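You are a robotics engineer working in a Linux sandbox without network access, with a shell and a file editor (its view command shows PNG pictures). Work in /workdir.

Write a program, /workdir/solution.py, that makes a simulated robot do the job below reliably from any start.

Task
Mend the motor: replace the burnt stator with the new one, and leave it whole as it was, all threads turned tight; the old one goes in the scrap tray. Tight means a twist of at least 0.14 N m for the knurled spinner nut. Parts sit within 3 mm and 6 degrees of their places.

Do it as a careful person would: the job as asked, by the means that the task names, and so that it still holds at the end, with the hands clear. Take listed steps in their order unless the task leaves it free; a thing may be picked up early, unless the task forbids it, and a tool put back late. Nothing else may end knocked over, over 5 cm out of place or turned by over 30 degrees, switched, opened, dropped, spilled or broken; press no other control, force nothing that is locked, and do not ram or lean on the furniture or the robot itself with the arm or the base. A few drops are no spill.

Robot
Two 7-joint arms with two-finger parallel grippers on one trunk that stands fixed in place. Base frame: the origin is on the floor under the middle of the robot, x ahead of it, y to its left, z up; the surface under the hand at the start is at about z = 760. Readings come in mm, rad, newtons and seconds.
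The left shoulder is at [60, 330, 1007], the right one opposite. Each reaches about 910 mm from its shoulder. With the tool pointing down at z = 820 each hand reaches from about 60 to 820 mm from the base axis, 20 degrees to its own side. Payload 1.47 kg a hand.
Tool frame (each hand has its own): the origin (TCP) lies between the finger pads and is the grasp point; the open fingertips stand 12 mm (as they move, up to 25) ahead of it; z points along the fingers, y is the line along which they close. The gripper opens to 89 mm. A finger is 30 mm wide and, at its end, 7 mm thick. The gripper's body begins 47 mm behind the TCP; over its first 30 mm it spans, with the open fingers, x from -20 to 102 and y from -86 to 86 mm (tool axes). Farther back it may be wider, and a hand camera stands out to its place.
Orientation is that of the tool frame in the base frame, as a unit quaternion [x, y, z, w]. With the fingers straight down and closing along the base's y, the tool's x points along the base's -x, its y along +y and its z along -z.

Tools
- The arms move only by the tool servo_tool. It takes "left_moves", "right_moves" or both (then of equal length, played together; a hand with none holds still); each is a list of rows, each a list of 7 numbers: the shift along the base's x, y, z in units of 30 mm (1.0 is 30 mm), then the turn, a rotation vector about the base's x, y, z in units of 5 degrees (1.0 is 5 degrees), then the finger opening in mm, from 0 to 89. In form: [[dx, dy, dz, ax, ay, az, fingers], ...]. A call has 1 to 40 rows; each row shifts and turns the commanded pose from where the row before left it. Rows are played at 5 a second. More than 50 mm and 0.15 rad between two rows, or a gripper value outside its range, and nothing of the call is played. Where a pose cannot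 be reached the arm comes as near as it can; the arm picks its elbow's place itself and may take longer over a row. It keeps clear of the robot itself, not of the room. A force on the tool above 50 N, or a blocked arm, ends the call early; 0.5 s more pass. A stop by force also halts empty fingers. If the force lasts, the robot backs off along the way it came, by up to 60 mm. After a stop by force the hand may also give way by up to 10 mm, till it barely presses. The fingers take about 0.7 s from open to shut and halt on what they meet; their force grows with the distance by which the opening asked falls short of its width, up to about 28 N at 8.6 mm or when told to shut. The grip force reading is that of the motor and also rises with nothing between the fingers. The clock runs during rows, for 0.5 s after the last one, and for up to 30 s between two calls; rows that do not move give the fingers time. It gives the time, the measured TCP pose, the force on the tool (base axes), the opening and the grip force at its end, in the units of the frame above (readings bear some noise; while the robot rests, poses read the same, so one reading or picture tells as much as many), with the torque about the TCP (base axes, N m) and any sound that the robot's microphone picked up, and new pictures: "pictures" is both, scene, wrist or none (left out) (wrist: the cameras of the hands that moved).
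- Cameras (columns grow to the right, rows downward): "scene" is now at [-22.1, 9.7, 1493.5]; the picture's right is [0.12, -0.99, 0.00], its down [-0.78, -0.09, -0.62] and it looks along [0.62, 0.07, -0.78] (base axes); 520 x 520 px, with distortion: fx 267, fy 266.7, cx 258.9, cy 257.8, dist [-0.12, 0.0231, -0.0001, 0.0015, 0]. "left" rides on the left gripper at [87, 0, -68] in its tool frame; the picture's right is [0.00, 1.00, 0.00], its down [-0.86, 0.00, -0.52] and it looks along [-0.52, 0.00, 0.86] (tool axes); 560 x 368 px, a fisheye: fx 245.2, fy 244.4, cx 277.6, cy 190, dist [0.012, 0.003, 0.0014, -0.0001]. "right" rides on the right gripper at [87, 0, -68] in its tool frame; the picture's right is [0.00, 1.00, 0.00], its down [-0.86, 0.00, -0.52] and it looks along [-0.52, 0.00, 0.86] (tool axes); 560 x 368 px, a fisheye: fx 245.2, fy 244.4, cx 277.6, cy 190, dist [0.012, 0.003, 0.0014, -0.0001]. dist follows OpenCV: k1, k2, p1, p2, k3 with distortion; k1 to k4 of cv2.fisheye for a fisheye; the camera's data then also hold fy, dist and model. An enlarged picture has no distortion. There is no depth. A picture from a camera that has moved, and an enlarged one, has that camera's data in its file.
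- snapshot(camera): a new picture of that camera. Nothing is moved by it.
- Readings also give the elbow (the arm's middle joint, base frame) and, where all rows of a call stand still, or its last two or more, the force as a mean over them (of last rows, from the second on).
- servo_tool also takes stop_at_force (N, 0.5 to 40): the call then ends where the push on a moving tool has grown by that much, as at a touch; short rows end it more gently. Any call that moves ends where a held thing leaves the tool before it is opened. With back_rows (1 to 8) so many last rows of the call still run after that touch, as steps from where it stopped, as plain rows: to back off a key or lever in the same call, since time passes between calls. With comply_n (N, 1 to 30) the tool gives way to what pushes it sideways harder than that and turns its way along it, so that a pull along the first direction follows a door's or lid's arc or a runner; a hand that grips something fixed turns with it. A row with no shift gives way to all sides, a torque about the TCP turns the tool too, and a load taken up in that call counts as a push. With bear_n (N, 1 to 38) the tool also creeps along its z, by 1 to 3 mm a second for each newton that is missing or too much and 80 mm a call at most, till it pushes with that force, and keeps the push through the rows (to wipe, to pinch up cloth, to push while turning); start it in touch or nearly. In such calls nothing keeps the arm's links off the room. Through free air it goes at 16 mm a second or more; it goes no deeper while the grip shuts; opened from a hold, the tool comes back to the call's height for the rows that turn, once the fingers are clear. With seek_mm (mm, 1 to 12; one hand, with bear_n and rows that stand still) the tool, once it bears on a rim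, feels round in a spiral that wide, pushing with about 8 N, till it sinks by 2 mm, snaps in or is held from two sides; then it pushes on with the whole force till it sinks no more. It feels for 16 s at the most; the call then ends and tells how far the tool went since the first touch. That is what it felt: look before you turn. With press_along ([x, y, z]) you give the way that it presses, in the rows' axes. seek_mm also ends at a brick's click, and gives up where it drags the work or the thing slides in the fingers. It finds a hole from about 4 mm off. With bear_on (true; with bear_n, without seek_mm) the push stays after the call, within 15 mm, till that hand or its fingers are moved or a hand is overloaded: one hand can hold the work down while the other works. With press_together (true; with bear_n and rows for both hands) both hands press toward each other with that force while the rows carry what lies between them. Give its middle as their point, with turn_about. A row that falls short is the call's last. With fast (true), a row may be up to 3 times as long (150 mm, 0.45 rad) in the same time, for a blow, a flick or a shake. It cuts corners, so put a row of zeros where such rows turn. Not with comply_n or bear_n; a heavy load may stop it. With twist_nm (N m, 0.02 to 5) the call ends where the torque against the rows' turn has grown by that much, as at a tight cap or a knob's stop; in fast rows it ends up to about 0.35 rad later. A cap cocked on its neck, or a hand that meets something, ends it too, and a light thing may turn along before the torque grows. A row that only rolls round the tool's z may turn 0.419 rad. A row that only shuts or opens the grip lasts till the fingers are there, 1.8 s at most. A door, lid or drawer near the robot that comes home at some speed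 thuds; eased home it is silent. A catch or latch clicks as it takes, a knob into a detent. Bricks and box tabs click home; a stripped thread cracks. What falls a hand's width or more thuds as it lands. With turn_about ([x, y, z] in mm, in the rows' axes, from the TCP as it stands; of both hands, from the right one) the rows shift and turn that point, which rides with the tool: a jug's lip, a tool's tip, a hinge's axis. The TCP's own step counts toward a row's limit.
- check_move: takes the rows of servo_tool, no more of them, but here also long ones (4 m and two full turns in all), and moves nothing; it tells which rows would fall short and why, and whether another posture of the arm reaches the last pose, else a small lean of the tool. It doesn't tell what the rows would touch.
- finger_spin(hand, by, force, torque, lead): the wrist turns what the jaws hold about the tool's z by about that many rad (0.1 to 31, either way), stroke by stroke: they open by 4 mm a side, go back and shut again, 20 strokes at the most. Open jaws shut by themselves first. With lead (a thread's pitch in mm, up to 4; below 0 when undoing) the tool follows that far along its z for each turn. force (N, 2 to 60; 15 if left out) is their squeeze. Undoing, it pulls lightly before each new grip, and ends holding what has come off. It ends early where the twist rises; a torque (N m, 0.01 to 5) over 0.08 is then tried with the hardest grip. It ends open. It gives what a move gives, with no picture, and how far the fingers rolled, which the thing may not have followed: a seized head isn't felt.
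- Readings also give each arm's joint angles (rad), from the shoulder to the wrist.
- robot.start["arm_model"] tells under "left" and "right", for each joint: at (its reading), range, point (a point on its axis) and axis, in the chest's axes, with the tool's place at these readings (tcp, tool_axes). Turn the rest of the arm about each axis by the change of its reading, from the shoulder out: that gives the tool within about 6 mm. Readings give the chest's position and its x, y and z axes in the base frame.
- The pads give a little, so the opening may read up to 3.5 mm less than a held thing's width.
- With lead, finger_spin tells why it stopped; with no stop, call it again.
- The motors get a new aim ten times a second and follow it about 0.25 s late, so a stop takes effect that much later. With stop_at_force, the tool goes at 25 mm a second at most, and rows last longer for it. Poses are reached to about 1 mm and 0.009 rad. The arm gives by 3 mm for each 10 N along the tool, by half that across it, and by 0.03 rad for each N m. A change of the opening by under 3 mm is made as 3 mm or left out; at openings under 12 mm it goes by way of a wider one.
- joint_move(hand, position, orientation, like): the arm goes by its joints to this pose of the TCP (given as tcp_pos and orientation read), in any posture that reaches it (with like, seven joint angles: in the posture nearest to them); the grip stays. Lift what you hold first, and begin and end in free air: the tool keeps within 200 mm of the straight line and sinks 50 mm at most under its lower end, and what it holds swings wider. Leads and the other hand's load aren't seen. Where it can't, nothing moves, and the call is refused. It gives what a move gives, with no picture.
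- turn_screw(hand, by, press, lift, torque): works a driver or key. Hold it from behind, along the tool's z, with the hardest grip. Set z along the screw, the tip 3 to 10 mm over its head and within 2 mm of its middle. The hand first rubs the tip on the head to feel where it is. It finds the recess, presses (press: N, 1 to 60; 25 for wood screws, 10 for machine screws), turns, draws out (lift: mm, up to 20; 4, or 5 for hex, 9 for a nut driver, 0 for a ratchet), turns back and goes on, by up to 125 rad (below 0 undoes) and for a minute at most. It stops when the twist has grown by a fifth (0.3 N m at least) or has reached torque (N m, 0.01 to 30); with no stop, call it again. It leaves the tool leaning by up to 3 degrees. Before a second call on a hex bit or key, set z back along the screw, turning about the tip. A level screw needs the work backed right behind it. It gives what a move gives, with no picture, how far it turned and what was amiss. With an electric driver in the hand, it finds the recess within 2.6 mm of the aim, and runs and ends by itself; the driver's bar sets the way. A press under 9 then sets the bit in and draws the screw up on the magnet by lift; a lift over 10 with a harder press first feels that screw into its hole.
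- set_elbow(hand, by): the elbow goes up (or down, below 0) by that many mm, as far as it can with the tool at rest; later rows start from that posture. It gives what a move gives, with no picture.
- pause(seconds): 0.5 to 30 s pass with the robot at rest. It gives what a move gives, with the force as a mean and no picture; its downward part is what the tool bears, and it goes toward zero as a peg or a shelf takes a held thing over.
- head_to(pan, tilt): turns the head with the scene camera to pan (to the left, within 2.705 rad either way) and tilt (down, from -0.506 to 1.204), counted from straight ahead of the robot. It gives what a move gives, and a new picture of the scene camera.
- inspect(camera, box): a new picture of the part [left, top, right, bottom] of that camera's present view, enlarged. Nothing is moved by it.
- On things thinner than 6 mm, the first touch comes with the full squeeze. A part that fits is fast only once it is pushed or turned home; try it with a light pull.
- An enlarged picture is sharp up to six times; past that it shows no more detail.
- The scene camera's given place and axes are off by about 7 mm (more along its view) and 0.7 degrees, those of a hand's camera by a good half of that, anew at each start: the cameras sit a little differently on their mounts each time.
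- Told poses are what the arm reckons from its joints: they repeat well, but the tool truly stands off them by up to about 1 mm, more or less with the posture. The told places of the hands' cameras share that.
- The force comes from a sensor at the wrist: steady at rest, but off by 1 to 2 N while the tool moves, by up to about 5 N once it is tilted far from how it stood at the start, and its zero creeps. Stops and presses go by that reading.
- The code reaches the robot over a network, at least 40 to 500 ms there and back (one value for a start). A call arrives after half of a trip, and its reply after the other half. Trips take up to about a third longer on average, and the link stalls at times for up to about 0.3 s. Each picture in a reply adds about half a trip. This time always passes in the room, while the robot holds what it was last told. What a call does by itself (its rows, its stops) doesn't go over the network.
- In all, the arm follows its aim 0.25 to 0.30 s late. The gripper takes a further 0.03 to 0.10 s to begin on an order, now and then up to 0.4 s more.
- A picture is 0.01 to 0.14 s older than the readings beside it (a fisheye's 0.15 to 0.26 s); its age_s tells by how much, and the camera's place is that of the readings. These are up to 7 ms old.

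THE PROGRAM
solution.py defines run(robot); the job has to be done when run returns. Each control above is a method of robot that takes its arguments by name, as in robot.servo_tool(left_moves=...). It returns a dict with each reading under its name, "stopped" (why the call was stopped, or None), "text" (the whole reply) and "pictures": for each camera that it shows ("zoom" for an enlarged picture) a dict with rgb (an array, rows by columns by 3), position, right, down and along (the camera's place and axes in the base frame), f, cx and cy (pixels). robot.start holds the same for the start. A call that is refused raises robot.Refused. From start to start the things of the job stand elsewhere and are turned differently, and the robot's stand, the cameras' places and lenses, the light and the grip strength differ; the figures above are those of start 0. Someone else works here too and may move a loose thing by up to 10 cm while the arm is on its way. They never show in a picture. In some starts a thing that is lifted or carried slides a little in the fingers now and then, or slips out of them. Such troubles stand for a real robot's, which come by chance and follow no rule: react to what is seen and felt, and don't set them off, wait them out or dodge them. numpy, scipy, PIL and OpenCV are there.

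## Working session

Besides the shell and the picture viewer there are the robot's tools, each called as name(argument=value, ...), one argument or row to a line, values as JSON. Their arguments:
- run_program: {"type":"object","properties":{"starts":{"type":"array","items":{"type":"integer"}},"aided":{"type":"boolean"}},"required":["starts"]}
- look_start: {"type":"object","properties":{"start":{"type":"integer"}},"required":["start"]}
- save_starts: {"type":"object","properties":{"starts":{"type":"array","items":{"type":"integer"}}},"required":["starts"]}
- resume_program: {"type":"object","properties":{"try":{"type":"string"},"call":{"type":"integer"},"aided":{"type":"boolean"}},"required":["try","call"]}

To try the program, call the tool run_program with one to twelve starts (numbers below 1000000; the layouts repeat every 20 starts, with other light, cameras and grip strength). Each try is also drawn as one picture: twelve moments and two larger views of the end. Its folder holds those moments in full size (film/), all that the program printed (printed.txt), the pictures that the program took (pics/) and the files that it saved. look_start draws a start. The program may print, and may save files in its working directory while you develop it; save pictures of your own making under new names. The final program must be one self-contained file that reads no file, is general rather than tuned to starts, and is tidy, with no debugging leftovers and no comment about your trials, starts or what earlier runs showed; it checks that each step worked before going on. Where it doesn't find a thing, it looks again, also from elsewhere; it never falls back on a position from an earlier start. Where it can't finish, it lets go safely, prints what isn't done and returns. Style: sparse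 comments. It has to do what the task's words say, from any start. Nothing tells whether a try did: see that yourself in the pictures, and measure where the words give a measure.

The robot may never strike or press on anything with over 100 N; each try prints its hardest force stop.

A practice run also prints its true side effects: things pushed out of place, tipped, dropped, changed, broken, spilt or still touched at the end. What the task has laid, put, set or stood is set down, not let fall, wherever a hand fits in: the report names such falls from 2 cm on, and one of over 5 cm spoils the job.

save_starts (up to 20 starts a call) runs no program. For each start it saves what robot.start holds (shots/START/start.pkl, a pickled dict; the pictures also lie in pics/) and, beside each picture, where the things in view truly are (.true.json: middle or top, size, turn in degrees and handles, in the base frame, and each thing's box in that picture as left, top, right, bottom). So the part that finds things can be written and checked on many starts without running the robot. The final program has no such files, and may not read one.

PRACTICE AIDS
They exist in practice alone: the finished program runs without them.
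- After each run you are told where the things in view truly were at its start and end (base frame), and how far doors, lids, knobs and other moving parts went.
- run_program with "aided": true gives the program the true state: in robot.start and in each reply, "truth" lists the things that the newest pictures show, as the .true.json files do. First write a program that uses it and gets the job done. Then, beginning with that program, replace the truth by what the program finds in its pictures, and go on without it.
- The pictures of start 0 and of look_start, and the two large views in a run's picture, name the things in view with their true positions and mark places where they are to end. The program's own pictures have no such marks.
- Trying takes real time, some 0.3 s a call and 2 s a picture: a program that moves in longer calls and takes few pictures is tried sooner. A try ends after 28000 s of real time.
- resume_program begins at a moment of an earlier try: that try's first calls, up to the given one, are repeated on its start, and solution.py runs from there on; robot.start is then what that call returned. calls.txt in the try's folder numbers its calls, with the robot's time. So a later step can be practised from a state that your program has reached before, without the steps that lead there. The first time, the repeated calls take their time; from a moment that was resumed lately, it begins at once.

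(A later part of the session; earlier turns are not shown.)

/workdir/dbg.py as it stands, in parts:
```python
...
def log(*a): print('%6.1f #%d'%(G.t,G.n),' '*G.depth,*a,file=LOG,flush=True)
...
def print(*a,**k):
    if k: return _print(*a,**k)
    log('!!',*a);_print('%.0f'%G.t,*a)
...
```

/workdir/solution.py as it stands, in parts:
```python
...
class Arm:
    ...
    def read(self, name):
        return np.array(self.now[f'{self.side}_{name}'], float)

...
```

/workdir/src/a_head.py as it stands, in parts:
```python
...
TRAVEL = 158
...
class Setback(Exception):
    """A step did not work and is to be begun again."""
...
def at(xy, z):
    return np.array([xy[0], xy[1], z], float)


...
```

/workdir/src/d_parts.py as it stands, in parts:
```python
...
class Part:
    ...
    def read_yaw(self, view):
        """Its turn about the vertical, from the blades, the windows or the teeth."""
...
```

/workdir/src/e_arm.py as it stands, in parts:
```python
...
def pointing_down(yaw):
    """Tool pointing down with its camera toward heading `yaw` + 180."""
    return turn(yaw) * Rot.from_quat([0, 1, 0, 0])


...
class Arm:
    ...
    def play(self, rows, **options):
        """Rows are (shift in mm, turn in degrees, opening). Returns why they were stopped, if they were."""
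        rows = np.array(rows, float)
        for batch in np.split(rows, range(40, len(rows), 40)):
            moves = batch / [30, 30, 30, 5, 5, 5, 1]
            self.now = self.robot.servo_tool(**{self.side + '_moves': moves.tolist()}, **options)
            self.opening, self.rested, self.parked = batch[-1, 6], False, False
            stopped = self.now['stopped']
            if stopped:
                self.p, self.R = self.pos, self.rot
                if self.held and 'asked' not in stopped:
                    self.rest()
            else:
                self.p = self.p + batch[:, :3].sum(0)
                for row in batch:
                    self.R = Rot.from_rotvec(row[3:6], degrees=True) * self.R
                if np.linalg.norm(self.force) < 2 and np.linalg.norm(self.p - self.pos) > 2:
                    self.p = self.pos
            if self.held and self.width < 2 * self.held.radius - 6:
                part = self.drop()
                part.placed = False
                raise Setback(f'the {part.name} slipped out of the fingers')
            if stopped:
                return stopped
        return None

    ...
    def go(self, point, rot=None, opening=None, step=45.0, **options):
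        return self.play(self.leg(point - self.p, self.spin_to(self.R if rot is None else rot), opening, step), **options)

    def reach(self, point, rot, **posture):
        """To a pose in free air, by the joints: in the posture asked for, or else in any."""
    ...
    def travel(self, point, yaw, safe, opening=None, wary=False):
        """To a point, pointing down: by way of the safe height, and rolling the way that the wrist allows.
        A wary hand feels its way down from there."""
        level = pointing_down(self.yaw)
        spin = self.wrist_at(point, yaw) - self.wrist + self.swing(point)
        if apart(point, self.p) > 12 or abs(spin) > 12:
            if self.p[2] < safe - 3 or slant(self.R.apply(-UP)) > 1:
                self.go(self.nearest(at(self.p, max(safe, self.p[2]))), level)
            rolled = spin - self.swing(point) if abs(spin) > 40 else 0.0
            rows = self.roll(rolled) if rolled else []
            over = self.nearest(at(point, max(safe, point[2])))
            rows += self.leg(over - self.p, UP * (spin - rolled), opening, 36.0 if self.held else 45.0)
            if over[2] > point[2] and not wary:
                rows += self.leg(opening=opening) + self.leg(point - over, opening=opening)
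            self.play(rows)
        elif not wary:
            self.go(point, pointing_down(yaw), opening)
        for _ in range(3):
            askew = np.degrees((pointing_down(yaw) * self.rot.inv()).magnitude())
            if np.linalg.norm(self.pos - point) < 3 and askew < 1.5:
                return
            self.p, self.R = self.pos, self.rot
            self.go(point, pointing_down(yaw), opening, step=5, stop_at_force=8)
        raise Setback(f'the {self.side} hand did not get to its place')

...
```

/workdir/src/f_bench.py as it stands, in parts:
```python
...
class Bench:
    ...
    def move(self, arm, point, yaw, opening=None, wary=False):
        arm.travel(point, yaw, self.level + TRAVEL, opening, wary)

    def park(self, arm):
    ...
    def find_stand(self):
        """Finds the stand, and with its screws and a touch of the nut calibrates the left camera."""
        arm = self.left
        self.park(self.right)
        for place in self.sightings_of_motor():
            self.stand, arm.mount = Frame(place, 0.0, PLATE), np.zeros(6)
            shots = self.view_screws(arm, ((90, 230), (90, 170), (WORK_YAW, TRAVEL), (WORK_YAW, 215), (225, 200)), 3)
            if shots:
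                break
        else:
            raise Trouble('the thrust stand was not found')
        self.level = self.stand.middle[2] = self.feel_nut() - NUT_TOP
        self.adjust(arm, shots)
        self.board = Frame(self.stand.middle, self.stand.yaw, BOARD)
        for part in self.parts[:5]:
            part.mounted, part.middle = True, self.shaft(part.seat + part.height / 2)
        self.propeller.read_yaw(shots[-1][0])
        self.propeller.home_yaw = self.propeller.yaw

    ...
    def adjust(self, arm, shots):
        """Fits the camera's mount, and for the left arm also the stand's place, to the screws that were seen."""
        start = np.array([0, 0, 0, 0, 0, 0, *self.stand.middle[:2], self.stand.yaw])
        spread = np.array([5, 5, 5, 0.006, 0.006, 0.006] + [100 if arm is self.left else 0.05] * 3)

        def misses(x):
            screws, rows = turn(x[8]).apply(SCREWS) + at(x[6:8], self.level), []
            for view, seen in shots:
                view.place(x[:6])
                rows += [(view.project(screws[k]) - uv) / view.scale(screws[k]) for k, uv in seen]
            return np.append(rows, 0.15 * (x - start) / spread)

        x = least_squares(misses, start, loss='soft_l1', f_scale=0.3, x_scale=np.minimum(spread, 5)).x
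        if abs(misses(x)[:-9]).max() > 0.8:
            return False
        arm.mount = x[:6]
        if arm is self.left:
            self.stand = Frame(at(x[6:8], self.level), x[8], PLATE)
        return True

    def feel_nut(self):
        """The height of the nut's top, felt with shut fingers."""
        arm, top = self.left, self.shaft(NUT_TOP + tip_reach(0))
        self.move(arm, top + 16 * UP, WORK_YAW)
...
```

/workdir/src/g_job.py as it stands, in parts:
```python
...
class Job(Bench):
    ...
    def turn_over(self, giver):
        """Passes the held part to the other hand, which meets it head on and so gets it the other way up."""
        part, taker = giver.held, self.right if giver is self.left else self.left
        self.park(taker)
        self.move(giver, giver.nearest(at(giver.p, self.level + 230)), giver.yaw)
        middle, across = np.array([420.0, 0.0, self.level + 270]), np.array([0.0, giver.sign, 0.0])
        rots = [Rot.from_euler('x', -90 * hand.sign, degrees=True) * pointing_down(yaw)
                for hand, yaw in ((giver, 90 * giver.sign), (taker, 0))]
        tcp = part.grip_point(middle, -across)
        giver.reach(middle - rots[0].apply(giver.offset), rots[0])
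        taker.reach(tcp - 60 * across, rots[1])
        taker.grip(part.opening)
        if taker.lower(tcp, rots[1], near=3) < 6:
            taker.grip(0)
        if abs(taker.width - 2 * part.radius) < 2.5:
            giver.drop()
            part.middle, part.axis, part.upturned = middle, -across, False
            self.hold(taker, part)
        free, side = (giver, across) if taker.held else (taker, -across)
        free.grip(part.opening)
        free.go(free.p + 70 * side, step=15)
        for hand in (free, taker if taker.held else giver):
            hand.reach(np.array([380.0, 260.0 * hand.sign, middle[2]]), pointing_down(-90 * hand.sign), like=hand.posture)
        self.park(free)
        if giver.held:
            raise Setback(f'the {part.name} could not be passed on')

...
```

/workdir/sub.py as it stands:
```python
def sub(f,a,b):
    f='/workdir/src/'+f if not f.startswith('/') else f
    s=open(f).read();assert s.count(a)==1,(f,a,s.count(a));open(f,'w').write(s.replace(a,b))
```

```bash
cd /workdir && python - <<'E'
from sub import sub
sub('f_bench.py',"self.propeller.read_yaw(shots[-1][0])","self.propeller.read_yaw(shots[0][0])")
sub('e_arm.py','''        A wary hand feels its way down from there."""''','''        A wary hand feels its way down from there. False if it does not arrive."""''')
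sub('e_arm.py','''                return
            self.p, self.R = self.pos, self.rot
            self.go(point, pointing_down(yaw), opening, step=5, stop_at_force=8)
        raise Setback(f'the {self.side} hand did not get to its place')
''','''                return True
            self.p, self.R = self.pos, self.rot
            self.go(point, pointing_down(yaw), opening, step=5, stop_at_force=8)
        return False
''')
sub('f_bench.py','''        arm.travel(point, yaw, self.level + TRAVEL, opening, wary)
''','''        if not arm.travel(point, yaw, self.level + TRAVEL, opening, wary):
            arm.go(at(arm.p, max(arm.p[2], self.level + TRAVEL)))
            arm.go(self.aloft(260 * arm.sign))
            self.straighten(arm)
            raise Setback(f'the {arm.side} hand did not get to its place')

    def aloft(self, y):
        return np.array([380.0, y, self.level + 270])

    def straighten(self, arm):
        """Brings an arm that is in free air back to its usual posture."""
        arm.reach(self.aloft(260 * arm.sign), pointing_down(-90 * arm.sign), like=arm.posture)
''')
sub('g_job.py','''            hand.reach(np.array([380.0, 260.0 * hand.sign, middle[2]]), pointing_down(-90 * hand.sign), like=hand.posture)
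''','''            self.straighten(hand)
''')
E
python mkresume.py 035 153 246 none "j.steps=lambda: [] if j.scrapped else [('x',j.scrap,j.burnt)]"
```

```text
(no output)
```

resume_program(
  try="035_start153",
  call=246,
  aided=true,
)

```text
start 153: the program ran to its end; ended at 528 s after 55 calls; force stops 0; side effects: none; picture: runs/036_start153/film.png
truly, at the start (base frame, mm): new stator middle [705.0, -85.0, 777.0], turned 10.0 degrees; motor bell middle [657.0, 46.0, 831.0], turned -90.0 degrees; long carbon propeller middle [657.0, 46.0, 849.0], turned -90.0 degrees; knurled spinner nut middle [657.0, 46.0, 877.0], turned -90.0 degrees; scrap tray top [677.0, -216.0, 773.0], turned -90.0 degrees; thrust stand middle [657.0, 46.0, 821.0], turned -90.0 degrees; teal kit board middle [657.0, 46.0, 764.0], turned -90.0 degrees; memory card middle [561.0, 504.0, 765.0], turned -3.0 degrees; memory card middle [588.0, 504.0, 765.0], turned 0.0 degrees
truly, at the end (base frame, mm): new stator middle [705.0, -85.0, 777.0], turned 10.0 degrees; motor bell middle [667.0, 332.0, 781.0], turned -90.0 degrees; long carbon propeller middle [598.0, 258.0, 774.0], turned -91.0 degrees; red drive washer middle [663.0, 261.0, 773.0], turned -85.0 degrees; knurled spinner nut middle [780.0, 205.0, 772.0], turned 145.0 degrees; burnt stator middle [676.0, -215.0, 781.0], turned -31.0 degrees; scrap tray top [677.0, -216.0, 773.0], turned -90.0 degrees; memory card middle [561.0, 504.0, 765.0], turned -3.0 degrees; memory card middle [588.0, 504.0, 765.0], turned 0.0 degrees; memory card middle [615.0, 504.0, 765.0], turned 3.0 degrees
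truly, parts that move: yaw stick turns from 0 (shut) to 25 (open) degrees: -0 at the start, -0 to -0 on the way, -0 at the end; throttle stick turns from 0 (shut) to 25 (open) degrees: -0 at the start, -0 to -0 on the way, -0 at the end; remote's MOTORS button slides from 0 (shut) to 2 (open) mm: -0 at the start, -0 to -0 on the way, -0 at the end; remote's LEVEL button slides from 0 (shut) to 2 (open) mm: -0 at the start, -0 to -0 on the way, -0 at the end; remote's POWER button slides from 0 (shut) to 2 (open) mm: -0 at the start, -0 to -0 on the way, -0 at the end; remote's COMPASS button slides from 0 (shut) to 2 (open) mm: -0 at the start, -0 to -0 on the way, -0 at the end; remote's PHOTO button slides from 0 (shut) to 2 (open) mm: -0 at the start, -0 to -0 on the way, -0 at the end; camera tilt slider slides from 0 (shut) to 32 (open) mm: 0 at the start, 0 to 0 on the way, 0 at the end
456 Again: the left hand did not get to its place
522 The motor is mended
```

```bash
cd /workdir && cat runs/036_start153/log.txt | cut -c1-170 | grep -v search | head -24
```

```text
   0.0 #5  > scrap burnt
 456.3 #15    reach -> None [ 380.1  259.9 1038.9] [ 94.7 -63.5 -49.2 128.5 -43.4 100.3 147.7] [ 120.   573.1 1168.9]
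 456.3 #15  !! Again: the left hand did not get to its place
 456.3 #15  > scrap burnt
 461.4 #18   find_tray L -> _ [ 676.2 -216.8  768.5] 92 [677.0, -216.0, 781.0]
 461.4 #18   spot new -> ([705.  -86.  774.8],[702.4 -83.4 777. ],[693.  -85.5 775.4]) T ([705.0, -85.0, 777.0], 10.0, 0)
 465.7 #21       screws 5 3 [ 0.7 -0.2]
 465.7 #21    see_stand -> True (5, 2) [656.2  45.2]
 465.7 #22   on_shaft burnt -> -0.76 [656.9  45.5] yaw -0.3 T ([657.0, 46.0, 828.0], -90.0, 0)
 472.1 #24    lower -> -0.55 [656.6  45.5 845.7] [0.1 0.3 0.1]
 477.1 #26   grasp L burnt -> None w 40.8 yaw -90 off [ 0.1  0.  18.6]
 477.1 #26   > put L [596.2 -84.8 768.5]
 483.3 #29    lower -> 0.10 [596.4 -85.2 795.2] [0.5 0.3 0.6]
 495.0 #35   examine R burnt -> True [598.5 -86.1 776.5] yaw -0.4 tilt 0.0  T ([597.0, -84.0, 777.0], -91.0, 0)
 499.9 #37    lower -> 0.65 [598.3 -85.3 795.9] [-0.2  0.4  0.2]
 502.5 #39   grasp R burnt -> None w 40.8 yaw -90 off [-0.9  0.  19.7]
 506.8 #43   find_tray R -> _ [ 678.2 -216.8  768.5] 92 [677.0, -216.0, 781.0]
 506.8 #43   > put R [ 678.2 -216.8  772.5]
 512.8 #45    lower -> -0.20 [ 677.1 -215.2  800. ] [0.3 0.3 0.1]
 518.7 #50   find_tray R -> _ [ 678.2 -216.8  768.5] 92 [677.0, -216.0, 781.0]
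 521.8 #53   examine R burnt -> True [ 677.9 -216.1  780.5] yaw -0.8 tilt 0.0  T ([676.0, -215.0, 781.0], -31.0, 0)
 521.8 #53  !! The motor is mended
```

```bash
cd /workdir && cat src/*.py dbg.py > solution.py && cat > rep.py <<'E'
# rep.py RUN : one line per start from the debug logs
import sys,glob,re
for d in sorted(glob.glob(f'runs/{sys.argv[1]}_start*')):
    L=open(d+'/log.txt').read()
    ev=[re.sub(r' +',' ',l)[:110] for l in L.split('\n') if '!! ' in l and 'mended' not in l and 'held thing' not in l]
    moved=[re.sub(r' +',' ',l)[:120] for l in L.split('\n') if 'examine' in l and 'False' in l]
    t=re.findall(r'tighten -> (\S+)',L);f=re.findall(r'feel_nut -> (\S+)',L)
    w=len(re.findall('wiggle',L))
    print(d.split('_')[-1],'OK' if 'mended' in L else 'FAIL','tight',t,'dz %.1f'%(float(f[-1])-float(f[0])),'wig',w,*['\n    '+e for e in ev+moved])
E
```

```text
(no output)
```

run_program(
  starts=[160,161,162,163,164,165,166,167,168,169,170,171],
  aided=true,
)

```text
start 160: the program ran to its end; ended at 675 s after 403 calls; force stops 0; side effects: none; picture: runs/037_start160/film.png
truly, at the start (base frame, mm): new stator middle [460.0, 29.0, 777.0], turned -173.0 degrees; motor bell middle [557.0, 146.0, 831.0], turned -90.0 degrees; long carbon propeller middle [557.0, 146.0, 849.0], turned -90.0 degrees; red drive washer middle [557.0, 146.0, 859.0], turned -90.0 degrees; knurled spinner nut middle [557.0, 146.0, 877.0], turned -90.0 degrees; burnt stator middle [557.0, 146.0, 828.0], turned -90.0 degrees; scrap tray top [577.0, -116.0, 773.0], turned -90.0 degrees; scrap tray middle [577.0, -116.0, 781.0], turned -90.0 degrees; lid middle [734.0, -105.0, 866.0], turned -90.0 degrees; thrust stand middle [557.0, 146.0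, 821.0], turned -90.0 degrees; propeller tub middle [734.0, -105.0, 814.0], turned -90.0 degrees; teal kit board middle [557.0, 146.0, 764.0], turned -90.0 degrees; remote's LEVEL button middle [743.0, 427.0, 793.0], slid to -0.0 (shut 0.0, open 2.0); memory card middle [461.0, 604.0, 765.0], turned -3.0 degrees; memory card middle [488.0, 604.0, 765.0], turned 0.0 degrees; remote's MOTORS button middle [740.0, 455.0, 793.0], slid to -0.0 (shut 0.0, open 2.0)
truly, at the end (base frame, mm): new stator middle [557.0, 146.0, 828.0], turned 180.0 degrees; motor bell middle [557.0, 145.0, 831.0], turned -148.0 degrees; long carbon propeller middle [557.0, 146.0, 849.0], turned -91.0 degrees; red drive washer middle [557.0, 146.0, 859.0], turned -91.0 degrees; knurled spinner nut middle [557.0, 146.0, 877.0], turned -45.0 degrees; burnt stator middle [578.0, -117.0, 781.0], turned 180.0 degrees; scrap tray top [577.0, -116.0, 773.0], turned -90.0 degrees; memory card middle [461.0, 604.0, 765.0], turned -3.0 degrees; memory card middle [488.0, 604.0, 765.0], turned 0.0 degrees; memory card middle [515.0, 604.0, 765.0], turned 3.0 degrees; usb stick middle [582.0, 604.0, 768.0], turned 6.0 degrees
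truly, parts that move: remote's LEVEL button slides from 0 (shut) to 2 (open) mm: -0 at the start, -0 to -0 on the way, -0 at the end; remote's MOTORS button slides from 0 (shut) to 2 (open) mm: -0 at the start, -0 to -0 on the way, -0 at the end; remote's POWER button slides from 0 (shut) to 2 (open) mm: -0 at the start, -0 to -0 on the way, -0 at the end; yaw stick turns from 0 (shut) to 25 (open) degrees: -0 at the start, -0 to -0 on the way, -0 at the end; throttle stick turns from 0 (shut) to 25 (open) degrees: -0 at the start, -0 to -0 on the way, -0 at the end; rear left drone arm turns from 0 (shut) to 52 (open) degrees: 52 at the start, 52 to 52 on the way, 52 at the end; TEST button slides from 0 (shut) to 2 (open) mm: -0 at the start, -0 to -0 on the way, -0 at the end; remote's COMPASS button slides from 0 (shut) to 2 (open) mm: -0 at the start, -0 to -0 on the way, -0 at the end
671 The motor is mended

start 161: the program ran to its end; ended at 572 s after 350 calls; force stops 0; side effects: none; picture: runs/037_start161/film.png
truly, at the start (base frame, mm): new stator middle [439.0, 42.0, 777.0], turned -164.0 degrees; motor bell middle [507.0, 146.0, 831.0], turned -90.0 degrees; long carbon propeller middle [507.0, 146.0, 849.0], turned -90.0 degrees; red drive washer middle [507.0, 146.0, 859.0], turned -90.0 degrees; knurled spinner nut middle [507.0, 146.0, 877.0], turned -90.0 degrees; burnt stator middle [507.0, 146.0, 828.0], turned -90.0 degrees; scrap tray top [488.0, -65.0, 773.0], turned -125.0 degrees; scrap tray middle [488.0, -65.0, 781.0], turned -125.0 degrees; lid middle [684.0, -105.0, 866.0], turned -90.0 degrees; propeller tub middle [684.0, -105.0, 814.0], turned -90.0 degrees; thrust stand middle [507.0, 146.0,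 821.0], turned -90.0 degrees; teal kit board middle [507.0, 146.0, 764.0], turned -90.0 degrees; motor leaflet middle [725.0, 146.0, 875.0], turned -90.0 degrees; mug middle [790.0, -222.0, 807.0], turned 0.0 degrees
truly, at the end (base frame, mm): new stator middle [507.0, 146.0, 828.0], turned -150.0 degrees; motor bell middle [507.0, 146.0, 831.0], turned -92.0 degrees; long carbon propeller middle [507.0, 147.0, 849.0], turned -92.0 degrees; red drive washer middle [507.0, 147.0, 859.0], turned -108.0 degrees; knurled spinner nut middle [507.0, 146.0, 877.0], turned 0.0 degrees; burnt stator middle [489.0, -64.0, 781.0], turned 150.0 degrees; scrap tray top [488.0, -65.0, 773.0], turned -125.0 degrees; memory card middle [411.0, 604.0, 765.0], turned -3.0 degrees; memory card middle [438.0, 604.0, 765.0], turned 0.0 degrees; memory card middle [465.0, 604.0, 765.0], turned 3.0 degrees; usb stick middle [532.0, 604.0, 768.0], turned 6.0 degrees; parts tray middle [532.0, 677.0, 777.0], turned 0.0 degrees
truly, parts that move: remote's COMPASS button slides from 0 (shut) to 2 (open) mm: -0 at the start, -0 to -0 on the way, -0 at the end; yaw stick turns from 0 (shut) to 25 (open) degrees: -0 at the start, -0 to -0 on the way, -0 at the end; remote's LEVEL button slides from 0 (shut) to 2 (open) mm: -0 at the start, -0 to -0 on the way, -0 at the end; remote's MOTORS button slides from 0 (shut) to 2 (open) mm: -0 at the start, -0 to -0 on the way, -0 at the end; camera tilt slider slides from 0 (shut) to 32 (open) mm: 0 at the start, 0 to 0 on the way, 0 at the end; remote's POWER button slides from 0 (shut) to 2 (open) mm: -0 at the start, -0 to -0 on the way, -0 at the end; throttle stick turns from 0 (shut) to 25 (open) degrees: -0 at the start, -0 to -0 on the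 way, -0 at the end; dotted left-hand rear propeller turns from 0 (shut) to 360 (open) degrees: -0 at the start, -0 to -0 on the way, -0 at the end
361 Again: the propeller is turned
400 Again: the drive washer slipped out of the fingers
567 The motor is mended

start 162: the program ran to its end; ended at 579 s after 359 calls; force stops 0; side effects: none; picture: runs/037_start162/film.png
truly, at the start (base frame, mm): new stator middle [562.0, 200.0, 777.0], turned 101.0 degrees; motor bell middle [657.0, 246.0, 831.0], turned -90.0 degrees; long carbon propeller middle [657.0, 246.0, 849.0], turned -90.0 degrees; red drive washer middle [657.0, 246.0, 859.0], turned -90.0 degrees; knurled spinner nut middle [657.0, 246.0, 877.0], turned -90.0 degrees; scrap tray top [677.0, -16.0, 773.0], turned -90.0 degrees; thrust stand middle [657.0, 246.0, 821.0], turned -90.0 degrees; teal kit board middle [657.0, 246.0, 764.0], turned -90.0 degrees
truly, at the end (base frame, mm): new stator middle [656.0, 246.0, 828.0], turned 91.0 degrees; motor bell middle [656.0, 246.0, 831.0], turned -90.0 degrees; long carbon propeller middle [656.0, 247.0, 849.0], turned -91.0 degrees; red drive washer middle [656.0, 247.0, 859.0], turned -91.0 degrees; knurled spinner nut middle [656.0, 246.0, 877.0], turned -68.0 degrees; burnt stator middle [674.0, -20.0, 781.0], turned 159.0 degrees; scrap tray top [677.0, -16.0, 773.0], turned -90.0 degrees
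truly, parts that move: yaw stick turns from 0 (shut) to 25 (open) degrees: -0 at the start, -0 to -0 on the way, -0 at the end; rear left drone arm turns from 0 (shut) to 52 (open) degrees: 52 at the start, 52 to 52 on the way, 52 at the end; throttle stick turns from 0 (shut) to 25 (open) degrees: -0 at the start, -0 to -0 on the way, -0 at the end; remote's MOTORS button slides from 0 (shut) to 2 (open) mm: -0 at the start, -0 to -0 on the way, -0 at the end; remote's LEVEL button slides from 0 (shut) to 2 (open) mm: -0 at the start, -0 to -0 on the way, -0 at the end; remote's POWER button slides from 0 (shut) to 2 (open) mm: -0 at the start, -0 to -0 on the way, -0 at the end; remote's COMPASS button slides from 0 (shut) to 2 (open) mm: -0 at the start, -0 to -0 on the way, -0 at the end; remote's PHOTO button slides from 0 (shut) to 2 (open) mm: -0 at the start, -0 to -0 on the way, -0 at the end
193 Again: the bell slipped out of the fingers
236 Again: the burnt stator slipped out of the fingers
574 The motor is mended

start 163: the program ran to its end; ended at 451 s after 297 calls; force stops 0; side effects: none; picture: runs/037_start163/film.png
truly, at the start (base frame, mm): new stator middle [438.0, 40.0, 777.0], turned 120.0 degrees; motor bell middle [457.0, 196.0, 831.0], turned -90.0 degrees; long carbon propeller middle [457.0, 196.0, 849.0], turned -90.0 degrees; red drive washer middle [457.0, 196.0, 859.0], turned -90.0 degrees; knurled spinner nut middle [457.0, 196.0, 877.0], turned -90.0 degrees; burnt stator middle [457.0, 196.0, 828.0], turned -90.0 degrees; scrap tray top [477.0, -66.0, 773.0], turned -90.0 degrees; lid middle [634.0, -55.0, 866.0], turned -90.0 degrees; thrust stand middle [457.0, 196.0, 821.0], turned -90.0 degrees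; scrap tray middle [477.0, -66.0, 781.0], turned -90.0 degrees; propeller tub middle [634.0, -55.0, 814.0], turned -90.0 degrees; teal kit board middle [457.0, 196.0, 764.0], turned -90.0 degrees; motor leaflet middle [675.0, 196.0, 875.0], turned -90.0 degrees
truly, at the end (base frame, mm): new stator middle [457.0, 196.0, 828.0], turned 121.0 degrees; motor bell middle [457.0, 196.0, 831.0], turned -90.0 degrees; long carbon propeller middle [457.0, 196.0, 849.0], turned -90.0 degrees; red drive washer middle [457.0, 196.0, 859.0], turned -90.0 degrees; knurled spinner nut middle [457.0, 196.0, 877.0], turned 3.0 degrees; burnt stator middle [476.0, -64.0, 781.0], turned 0.0 degrees; scrap tray top [477.0, -66.0, 773.0], turned -90.0 degrees; memory card middle [361.0, 654.0, 765.0], turned -3.0 degrees; memory card middle [388.0, 654.0, 765.0], turned 0.0 degrees; memory card middle [415.0, 654.0, 765.0], turned 3.0 degrees; usb stick middle [482.0, 654.0, 768.0], turned 6.0 degrees; thrust stand middle [457.0, 196.0, 821.0], turned -90.0 degrees; teal kit board middle [457.0, 196.0, 764.0], turned -90.0 degrees; drone battery middle [630.0, -410.0, 769.0], turned -96.0 degrees; parts tray middle [482.0, 727.0, 777.0], turned 0.0 degrees
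truly, parts that move: remote's COMPASS button slides from 0 (shut) to 2 (open) mm: -0 at the start, -0 to -0 on the way, -0 at the end; yaw stick turns from 0 (shut) to 25 (open) degrees: -0 at the start, -0 to -0 on the way, -0 at the end; remote's LEVEL button slides from 0 (shut) to 2 (open) mm: -0 at the start, -0 to -0 on the way, -0 at the end; remote's MOTORS button slides from 0 (shut) to 2 (open) mm: -0 at the start, -0 to -0 on the way, -0 at the end; remote's POWER button slides from 0 (shut) to 2 (open) mm: -0 at the start, -0 to -0 on the way, -0 at the end; throttle stick turns from 0 (shut) to 25 (open) degrees: -0 at the start, -0 to -0 on the way, -0 at the end; dotted left-hand rear propeller turns from 0 (shut) to 360 (open) degrees: -0 at the start, -0 to -0 on the way, -0 at the end; rear left drone arm turns from 0 (shut) to 52 (open) degrees: 52 at the start, 52 to 52 on the way, 52 at the end
447 The motor is mended

start 164: the program ran to its end; ended at 598 s after 358 calls; force stops 0; side effects: none; picture: runs/037_start164/film.png
truly, at the start (base frame, mm): new stator middle [552.0, 79.0, 777.0], turned 136.0 degrees; motor bell middle [507.0, 196.0, 831.0], turned -90.0 degrees; long carbon propeller middle [507.0, 196.0, 849.0], turned -90.0 degrees; red drive washer middle [507.0, 196.0, 859.0], turned -90.0 degrees; knurled spinner nut middle [507.0, 196.0, 877.0], turned -90.0 degrees; burnt stator middle [507.0, 196.0, 828.0], turned -90.0 degrees; scrap tray top [527.0, -66.0, 773.0], turned -90.0 degrees; lid middle [684.0, -55.0, 866.0], turned -90.0 degrees; scrap tray middle [527.0, -66.0, 781.0], turned -90.0 degrees; thrust stand middle [507.0, 196.0, 821.0], turned -90.0 degrees; teal kit board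 middle [507.0, 196.0, 764.0], turned -90.0 degrees; propeller tub middle [684.0, -55.0, 814.0], turned -90.0 degrees; motor leaflet middle [725.0, 196.0, 875.0], turned -90.0 degrees
truly, at the end (base frame, mm): new stator middle [507.0, 196.0, 828.0], turned -30.0 degrees; motor bell middle [507.0, 196.0, 831.0], turned -91.0 degrees; long carbon propeller middle [507.0, 197.0, 849.0], turned -91.0 degrees; red drive washer middle [507.0, 197.0, 859.0], turned -109.0 degrees; knurled spinner nut middle [507.0, 196.0, 877.0], turned 4.0 degrees; burnt stator middle [528.0, -67.0, 781.0], turned 0.0 degrees; scrap tray top [527.0, -66.0, 773.0], turned -90.0 degrees; memory card middle [411.0, 654.0, 765.0], turned -3.0 degrees; memory card middle [438.0, 654.0, 765.0], turned 0.0 degrees; memory card middle [465.0, 654.0, 765.0], turned 3.0 degrees; usb stick middle [532.0, 654.0, 768.0], turned 6.0 degrees; thrust stand middle [507.0, 196.0, 821.0], turned -90.0 degrees; teal kit board middle [507.0, 196.0, 764.0], turned -90.0 degrees
truly, parts that move: yaw stick turns from 0 (shut) to 25 (open) degrees: -0 at the start, -0 to -0 on the way, -0 at the end; throttle stick turns from 0 (shut) to 25 (open) degrees: -0 at the start, -0 to -0 on the way, -0 at the end; rear left drone arm turns from 0 (shut) to 52 (open) degrees: 52 at the start, 52 to 52 on the way, 52 at the end; dotted left-hand rear propeller turns from 0 (shut) to 360 (open) degrees: -0 at the start, -0 to -0 on the way, -0 at the end; TEST button slides from 0 (shut) to 2 (open) mm: -0 at the start, -0 to -0 on the way, -0 at the end
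277 Again: the new stator slipped out of the fingers
594 The motor is mended

start 165: the program ran to its end; ended at 513 s after 300 calls; force stops 0; side effects: none; picture: runs/037_start165/film.png
truly, at the start (base frame, mm): new stator middle [544.0, 138.0, 777.0], turned -46.0 degrees; motor bell middle [607.0, 246.0, 831.0], turned -90.0 degrees; long carbon propeller middle [607.0, 246.0, 849.0], turned -90.0 degrees; red drive washer middle [607.0, 246.0, 859.0], turned -90.0 degrees; knurled spinner nut middle [607.0, 246.0, 877.0], turned -90.0 degrees; scrap tray top [577.0, 24.0, 773.0], turned 158.0 degrees; scrap tray middle [577.0, 24.0, 781.0], turned 158.0 degrees; memory card middle [538.0, 704.0, 765.0], turned 0.0 degrees; memory card middle [565.0, 704.0, 765.0], turned 3.0 degrees
truly, at the end (base frame, mm): new stator middle [607.0, 246.0, 828.0], turned -60.0 degrees; motor bell middle [607.0, 246.0, 831.0], turned -91.0 degrees; long carbon propeller middle [607.0, 246.0, 849.0], turned -91.0 degrees; red drive washer middle [607.0, 246.0, 859.0], turned -91.0 degrees; knurled spinner nut middle [607.0, 246.0, 877.0], turned -10.0 degrees; burnt stator middle [576.0, 22.0, 781.0], turned -110.0 degrees; scrap tray top [577.0, 24.0, 773.0], turned 158.0 degrees; memory card middle [511.0, 704.0, 765.0], turned -3.0 degrees
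truly, parts that move: yaw stick turns from 0 (shut) to 25 (open) degrees: -0 at the start, -0 to -0 on the way, -0 at the end; rear left drone arm turns from 0 (shut) to 52 (open) degrees: 52 at the start, 52 to 52 on the way, 52 at the end; throttle stick turns from 0 (shut) to 25 (open) degrees: -0 at the start, -0 to -0 on the way, -0 at the end; dotted left-hand rear propeller turns from 0 (shut) to 360 (open) degrees: -0 at the start, -0 to -0 on the way, -0 at the end; TEST button slides from 0 (shut) to 2 (open) mm: -0 at the start, -0 to -0 on the way, -0 at the end
508 The motor is mended

start 166: the program ran to its end; ended at 608 s after 323 calls; force stops 0; side effects: none; picture: runs/037_start166/film.png
truly, at the start (base frame, mm): new stator middle [414.0, -163.0, 777.0], turned -88.0 degrees; motor bell middle [507.0, 46.0, 831.0], turned -90.0 degrees; long carbon propeller middle [507.0, 46.0, 849.0], turned -90.0 degrees; red drive washer middle [507.0, 46.0, 859.0], turned -90.0 degrees; knurled spinner nut middle [507.0, 46.0, 877.0], turned -90.0 degrees; burnt stator middle [507.0, 46.0, 828.0], turned -90.0 degrees; scrap tray top [527.0, -216.0, 773.0], turned -90.0 degrees; thrust stand middle [507.0, 46.0, 821.0], turned -90.0 degrees; teal kit board middle [507.0, 46.0, 764.0], turned -90.0 degrees; remote's MOTORS button middle [690.0, 354.0, 793.0], slid to -0.0 (shut 0.0, open 2.0); motor leaflet middle [725.0, 46.0, 875.0], turned -90.0 degrees; memory card middle [411.0, 504.0, 765.0], turned -3.0 degrees; memory card middle [438.0, 504.0, 765.0], turned 0.0 degrees; remote's POWER button middle [686.0, 382.0, 793.0], slid to -0.0 (shut 0.0, open 2.0); yaw stick middle [745.0, 274.0, 810.0], turned to -0.0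 degrees (shut 0.0, open 25.0); memory card middle [465.0, 504.0, 765.0], turned 3.0 degrees
truly, at the end (base frame, mm): new stator middle [507.0, 46.0, 828.0], turned -90.0 degrees; motor bell middle [507.0, 46.0, 831.0], turned -92.0 degrees; long carbon propeller middle [507.0, 46.0, 849.0], turned -92.0 degrees; red drive washer middle [507.0, 46.0, 859.0], turned -93.0 degrees; knurled spinner nut middle [507.0, 46.0, 877.0], turned -51.0 degrees; burnt stator middle [527.0, -215.0, 781.0], turned -1.0 degrees; scrap tray top [527.0, -216.0, 773.0], turned -90.0 degrees; memory card middle [411.0, 504.0, 765.0], turned -3.0 degrees; memory card middle [438.0, 504.0, 765.0], turned 0.0 degrees; memory card middle [465.0, 504.0, 765.0], turned 3.0 degrees; usb stick middle [532.0, 504.0, 768.0], turned 6.0 degrees; parts tray middle [532.0, 577.0, 777.0], turned 0.0 degrees; hex key set middle [532.0, 654.0, 778.0], turned 0.0 degrees; scrap tray middle [527.0, -216.0, 781.0], turned -90.0 degrees
truly, parts that move: remote's MOTORS button slides from 0 (shut) to 2 (open) mm: -0 at the start, -0 to -0 on the way, -0 at the end; remote's POWER button slides from 0 (shut) to 2 (open) mm: -0 at the start, -0 to -0 on the way, -0 at the end; yaw stick turns from 0 (shut) to 25 (open) degrees: -0 at the start, -0 to -0 on the way, -0 at the end; throttle stick turns from 0 (shut) to 25 (open) degrees: -0 at the start, -0 to -0 on the way, -0 at the end; dotted left-hand rear propeller turns from 0 (shut) to 360 (open) degrees: -0 at the start, -0 to -0 on the way, -0 at the end; rear left drone arm turns from 0 (shut) to 52 (open) degrees: 52 at the start, 52 to 52 on the way, 52 at the end; TEST button slides from 0 (shut) to 2 (open) mm: -0 at the start, -0 to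 -0 on the way, -0 at the end
602 The motor is mended

start 167: the program ran to its end; ended at 458 s after 304 calls; force stops 0; side effects: none; picture: runs/037_start167/film.png
truly, at the start (base frame, mm): new stator middle [489.0, 11.0, 777.0], turned -56.0 degrees; motor bell middle [507.0, 146.0, 831.0], turned -90.0 degrees; long carbon propeller middle [507.0, 146.0, 849.0], turned -90.0 degrees; red drive washer middle [507.0, 146.0, 859.0], turned -90.0 degrees; knurled spinner nut middle [507.0, 146.0, 877.0], turned -90.0 degrees; burnt stator middle [507.0, 146.0, 828.0], turned -90.0 degrees; scrap tray top [527.0, -116.0, 773.0], turned -90.0 degrees; scrap tray middle [527.0, -116.0, 781.0], turned -90.0 degrees; lid middle [684.0, -105.0, 866.0], turned -90.0 degrees; thrust stand middle [507.0, 146.0, 821.0], turned -90.0 degrees; propeller tub middle [684.0, -105.0, 814.0], turned -90.0 degrees; teal kit board middle [507.0, 146.0, 764.0], turned -90.0 degrees
truly, at the end (base frame, mm): new stator middle [507.0, 146.0, 828.0], turned -60.0 degrees; motor bell middle [506.0, 146.0, 831.0], turned -90.0 degrees; long carbon propeller middle [506.0, 146.0, 849.0], turned -91.0 degrees; red drive washer middle [507.0, 146.0, 859.0], turned -90.0 degrees; knurled spinner nut middle [507.0, 146.0, 877.0], turned 15.0 degrees; burnt stator middle [526.0, -117.0, 781.0], turned 0.0 degrees; scrap tray top [527.0, -116.0, 773.0], turned -90.0 degrees; memory card middle [411.0, 604.0, 765.0], turned -3.0 degrees; memory card middle [438.0, 604.0, 765.0], turned 0.0 degrees; memory card middle [465.0, 604.0, 765.0], turned 3.0 degrees; usb stick middle [532.0, 604.0, 768.0], turned 6.0 degrees; parts tray middle [532.0, 677.0,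 777.0], turned 0.0 degrees
truly, parts that move: yaw stick turns from 0 (shut) to 25 (open) degrees: -0 at the start, -0 to -0 on the way, -0 at the end; rear left drone arm turns from 0 (shut) to 52 (open) degrees: 52 at the start, 52 to 52 on the way, 52 at the end; throttle stick turns from 0 (shut) to 25 (open) degrees: -0 at the start, -0 to -0 on the way, -0 at the end; dotted left-hand rear propeller turns from 0 (shut) to 360 (open) degrees: -0 at the start, -0 to -0 on the way, -0 at the end; TEST button slides from 0 (shut) to 2 (open) mm: -0 at the start, -0 to -0 on the way, -0 at the end
454 The motor is mended

start 168: the program ran to its end; ended at 620 s after 332 calls; force stops 0; side effects: none; picture: runs/037_start168/film.png
truly, at the start (base frame, mm): new stator middle [577.0, -35.0, 777.0], turned -125.0 degrees; motor bell middle [557.0, 96.0, 831.0], turned -90.0 degrees; long carbon propeller middle [557.0, 96.0, 849.0], turned -90.0 degrees; red drive washer middle [557.0, 96.0, 859.0], turned -90.0 degrees; knurled spinner nut middle [557.0, 96.0, 877.0], turned -90.0 degrees; scrap tray top [577.0, -166.0, 773.0], turned -90.0 degrees; scrap tray middle [577.0, -166.0, 781.0], turned -90.0 degrees; thrust stand middle [557.0, 96.0, 821.0], turned -90.0 degrees; teal kit board middle [557.0, 96.0, 764.0], turned -90.0 degrees; lid middle [734.0, -155.0, 866.0], turned -90.0 degrees
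truly, at the end (base frame, mm): new stator middle [558.0, 96.0, 828.0], turned -120.0 degrees; motor bell middle [557.0, 96.0, 831.0], turned -91.0 degrees; long carbon propeller middle [558.0, 95.0, 849.0], turned -91.0 degrees; red drive washer middle [558.0, 96.0, 859.0], turned -90.0 degrees; knurled spinner nut middle [558.0, 96.0, 877.0], turned -4.0 degrees; burnt stator middle [577.0, -171.0, 781.0], turned 0.0 degrees; scrap tray top [577.0, -166.0, 773.0], turned -90.0 degrees; memory card middle [461.0, 554.0, 765.0], turned -3.0 degrees; memory card middle [488.0, 554.0, 765.0], turned 0.0 degrees; memory card middle [515.0, 554.0, 765.0], turned 3.0 degrees; usb stick middle [582.0, 554.0, 768.0], turned 6.0 degrees; parts tray middle [582.0, 627.0, 777.0], turned 0.0 degrees
truly, parts that move: yaw stick turns from 0 (shut) to 25 (open) degrees: -0 at the start, -0 to -0 on the way, -0 at the end; rear left drone arm turns from 0 (shut) to 52 (open) degrees: 52 at the start, 52 to 52 on the way, 52 at the end; throttle stick turns from 0 (shut) to 25 (open) degrees: -0 at the start, -0 to -0 on the way, -0 at the end; dotted left-hand rear propeller turns from 0 (shut) to 360 (open) degrees: -0 at the start, -0 to -0 on the way, -0 at the end; TEST button slides from 0 (shut) to 2 (open) mm: -0 at the start, -0 to -0 on the way, -0 at the end
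404 Again: the propeller was missed
614 The motor is mended

start 169: the program ran to its end; ended at 572 s after 327 calls; force stops 0; side effects: none; picture: runs/037_start169/film.png
truly, at the start (base frame, mm): new stator middle [556.0, -22.0, 777.0], turned 69.0 degrees; motor bell middle [607.0, 146.0, 831.0], turned -90.0 degrees; long carbon propeller middle [607.0, 146.0, 849.0], turned -90.0 degrees; red drive washer middle [607.0, 146.0, 859.0], turned -90.0 degrees; knurled spinner nut middle [607.0, 146.0, 877.0], turned -90.0 degrees; scrap tray top [627.0, -116.0, 773.0], turned -90.0 degrees; thrust stand middle [607.0, 146.0, 821.0], turned -90.0 degrees; teal kit board middle [607.0, 146.0, 764.0], turned -90.0 degrees; scrap tray middle [627.0, -116.0, 781.0], turned -90.0 degrees; lid middle [784.0, -105.0, 866.0], turned -90.0 degrees
truly, at the end (base frame, mm): new stator middle [607.0, 146.0, 828.0], turned 59.0 degrees; motor bell middle [607.0, 146.0, 831.0], turned -91.0 degrees; long carbon propeller middle [607.0, 146.0, 849.0], turned -90.0 degrees; red drive washer middle [607.0, 146.0, 859.0], turned -90.0 degrees; knurled spinner nut middle [607.0, 146.0, 877.0], turned -33.0 degrees; burnt stator middle [626.0, -117.0, 781.0], turned 49.0 degrees; scrap tray top [627.0, -116.0, 773.0], turned -90.0 degrees; memory card middle [511.0, 604.0, 765.0], turned -3.0 degrees; memory card middle [538.0, 604.0, 765.0], turned 0.0 degrees; memory card middle [565.0, 604.0, 765.0], turned 3.0 degrees
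truly, parts that move: yaw stick turns from 0 (shut) to 25 (open) degrees: -0 at the start, -0 to -0 on the way, -0 at the end; throttle stick turns from 0 (shut) to 25 (open) degrees: -0 at the start, -0 to -0 on the way, -0 at the end; dotted left-hand rear propeller turns from 0 (shut) to 360 (open) degrees: -0 at the start, -0 to -0 on the way, -0 at the end; TEST button slides from 0 (shut) to 2 (open) mm: -0 at the start, -0 to -0 on the way, -0 at the end
566 The motor is mended

start 170: the program ran to its end; ended at 536 s after 331 calls; force stops 0; side effects: none; picture: runs/037_start170/film.png
truly, at the start (base frame, mm): new stator middle [364.0, 63.0, 777.0], turned 99.0 degrees; motor bell middle [457.0, 196.0, 831.0], turned -90.0 degrees; long carbon propeller middle [457.0, 196.0, 849.0], turned -90.0 degrees; red drive washer middle [457.0, 196.0, 859.0], turned -90.0 degrees; knurled spinner nut middle [457.0, 196.0, 877.0], turned -90.0 degrees; burnt stator middle [457.0, 196.0, 828.0], turned -90.0 degrees; scrap tray top [457.0, 37.0, 773.0], turned -11.0 degrees; scrap tray middle [457.0, 37.0, 781.0], turned -11.0 degrees; lid middle [634.0, -55.0, 866.0], turned -90.0 degrees; propeller tub middle [634.0, -55.0, 814.0], turned -90.0 degrees; thrust stand middle [457.0, 196.0, 821.0], turned -90.0 degrees; remote's COMPASS button middle [647.0, 449.0, 793.0], slid to -0.0 (shut 0.0, open 2.0); remote's LEVEL button middle [643.0, 477.0, 793.0], slid to -0.0 (shut 0.0, open 2.0); teal kit board middle [457.0, 196.0, 764.0], turned -90.0 degrees; remote's MOTORS button middle [640.0, 504.0, 793.0], slid to -0.0 (shut 0.0, open 2.0); remote's POWER button middle [636.0, 532.0, 793.0], slid to -0.0 (shut 0.0, open 2.0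)
truly, at the end (base frame, mm): new stator middle [457.0, 196.0, 828.0], turned 60.0 degrees; motor bell middle [457.0, 196.0, 831.0], turned -91.0 degrees; long carbon propeller middle [457.0, 196.0, 849.0], turned -91.0 degrees; red drive washer middle [457.0, 196.0, 859.0], turned -91.0 degrees; knurled spinner nut middle [457.0, 196.0, 877.0], turned 37.0 degrees; burnt stator middle [457.0, 35.0, 781.0], turned -100.0 degrees; scrap tray top [457.0, 37.0, 773.0], turned -11.0 degrees; memory card middle [361.0, 654.0, 765.0], turned -3.0 degrees; memory card middle [388.0, 654.0, 765.0], turned 0.0 degrees; memory card middle [415.0, 654.0, 765.0], turned 3.0 degrees; usb stick middle [482.0, 654.0, 768.0], turned 6.0 degrees; thrust stand middle [457.0, 196.0, 821.0], turned -90.0 degrees; teal kit board middle [457.0, 196.0, 764.0], turned -90.0 degrees; drone battery middle [630.0, -410.0, 769.0], turned -96.0 degrees; parts tray middle [482.0, 727.0, 777.0], turned 0.0 degrees
truly, parts that move: remote's COMPASS button slides from 0 (shut) to 2 (open) mm: -0 at the start, -0 to -0 on the way, -0 at the end; remote's LEVEL button slides from 0 (shut) to 2 (open) mm: -0 at the start, -0 to -0 on the way, -0 at the end; remote's MOTORS button slides from 0 (shut) to 2 (open) mm: -0 at the start, -0 to -0 on the way, -0 at the end; remote's POWER button slides from 0 (shut) to 2 (open) mm: -0 at the start, -0 to -0 on the way, -0 at the end; yaw stick turns from 0 (shut) to 25 (open) degrees: -0 at the start, -0 to -0 on the way, -0 at the end; throttle stick turns from 0 (shut) to 25 (open) degrees: -0 at the start, -0 to -0 on the way, -0 at the end; dotted left-hand rear propeller turns from 0 (shut) to 360 (open) degrees: -0 at the start, -0 to -0 on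 the way, -0 at the end; rear left drone arm turns from 0 (shut) to 52 (open) degrees: 52 at the start, 52 to 52 on the way, 52 at the end
255 Again: the new stator slipped out of the fingers
532 The motor is mended

start 171: the program ran to its end; ended at 541 s after 347 calls; force stops 0; side effects: none; picture: runs/037_start171/film.png
truly, at the start (base frame, mm): new stator middle [509.0, 134.0, 777.0], turned 81.0 degrees; motor bell middle [607.0, 196.0, 831.0], turned -90.0 degrees; long carbon propeller middle [607.0, 196.0, 849.0], turned -90.0 degrees; knurled spinner nut middle [607.0, 196.0, 877.0], turned -90.0 degrees; scrap tray top [650.0, 50.0, 773.0], turned -15.0 degrees; thrust stand middle [607.0, 196.0, 821.0], turned -90.0 degrees; memory card middle [511.0, 654.0, 765.0], turned -3.0 degrees; memory card middle [538.0, 654.0, 765.0], turned 0.0 degrees; scrap tray middle [650.0, 50.0, 781.0], turned -15.0 degrees; teal kit board middle [607.0, 196.0, 764.0], turned -90.0 degrees; memory card middle [565.0, 654.0, 765.0], turned 3.0 degrees; usb stick middle [632.0, 654.0, 768.0], turned 6.0 degrees
truly, at the end (base frame, mm): new stator middle [607.0, 195.0, 828.0], turned 89.0 degrees; motor bell middle [607.0, 195.0, 831.0], turned -149.0 degrees; long carbon propeller middle [607.0, 196.0, 849.0], turned -90.0 degrees; red drive washer middle [607.0, 196.0, 859.0], turned -90.0 degrees; knurled spinner nut middle [607.0, 196.0, 877.0], turned -15.0 degrees; burnt stator middle [651.0, 51.0, 781.0], turned -110.0 degrees; scrap tray top [650.0, 50.0, 773.0], turned -15.0 degrees; memory card middle [511.0, 654.0, 765.0], turned -3.0 degrees; memory card middle [538.0, 654.0, 765.0], turned 0.0 degrees; memory card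 middle [565.0, 654.0, 765.0], turned 3.0 degrees
truly, parts that move: yaw stick turns from 0 (shut) to 25 (open) degrees: -0 at the start, -0 to -0 on the way, -0 at the end; rear left drone arm turns from 0 (shut) to 52 (open) degrees: 52 at the start, 52 to 52 on the way, 52 at the end; throttle stick turns from 0 (shut) to 25 (open) degrees: -0 at the start, -0 to -0 on the way, -0 at the end; remote's MOTORS button slides from 0 (shut) to 2 (open) mm: -0 at the start, -0 to -0 on the way, -0 at the end; remote's LEVEL button slides from 0 (shut) to 2 (open) mm: -0 at the start, -0 to -0 on the way, -0 at the end; remote's POWER button slides from 0 (shut) to 2 (open) mm: -0 at the start, -0 to -0 on the way, -0 at the end; remote's COMPASS button slides from 0 (shut) to 2 (open) mm: -0 at the start, -0 to -0 on the way, -0 at the end; remote's PHOTO button slides from 0 (shut) to 2 (open) mm: -0 at the start, -0 to -0 on the way, -0 at the end
268 Again: the new stator is turned
537 The motor is mended
```

```bash
cd /workdir && python rep.py 037; ls runs/037_start160
```

```text
start160 OK tight ['0.31'] dz 0.0 wig 9 
     268.3 #165 examine L bell -> False [567.2 431.1 781.5] yaw 30.0 tilt 0.0 T ([622.0, 382.0, 781.0], -87.0, 0)
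start161 OK tight ['0.32'] dz 0.0 wig 8 
     361.0 #220 !! Again: the propeller is turned 
     400.2 #247 !! Again: the drive washer slipped out of the fingers
start162 OK tight ['0.32'] dz 0.2 wig 3 
     193.4 #117 !! Again: the bell slipped out of the fingers 
     236.3 #144 !! Again: the burnt stator slipped out of the fingers 
     286.0 #171 examine R burnt -> False [586.4 101.9 776.8] yaw -11.3 tilt 0.0 T ([595.0, 40.0, 777.0], -71.0, 0)
start163 OK tight ['0.26'] dz 0.0 wig 2
start164 OK tight ['0.33'] dz 0.0 wig 3 
     275.9 #155 !! SOUND ['heard: thud'] 
     277.2 #156 !! Again: the new stator slipped out of the fingers 
     359.3 #213 examine L propeller -> False [446.7 405.8 774.4] yaw 90.3 tilt 0.0 T ([432.0, 373.0, 774.0], -91.0, 0)
start165 OK tight ['0.26'] dz 0.1 wig 1
start166 OK tight ['0.27'] dz 0.1 wig 3
start167 OK tight ['0.27'] dz -0.1 wig 4
start168 OK tight ['0.29'] dz 0.0 wig 3 
     404.1 #213 !! Again: the propeller was missed
start169 OK tight ['0.34'] dz 0.2 wig 3
start170 OK tight ['0.31'] dz 0.1 wig 3 
     255.3 #151 !! Again: the new stator slipped out of the fingers
start171 OK tight ['0.33'] dz 0.0 wig 6 
     268.3 #165 !! Again: the new stator is turned 
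     303.6 #190 examine L bell -> False [615.4 481.1 781.5] yaw 29.5 tilt 0.0 T ([662.0, 443.0, 781.0], -91.0, 0)
calls.txt
cl.txt
film
film.png
log.txt
pics
printed.txt
solution.py
```

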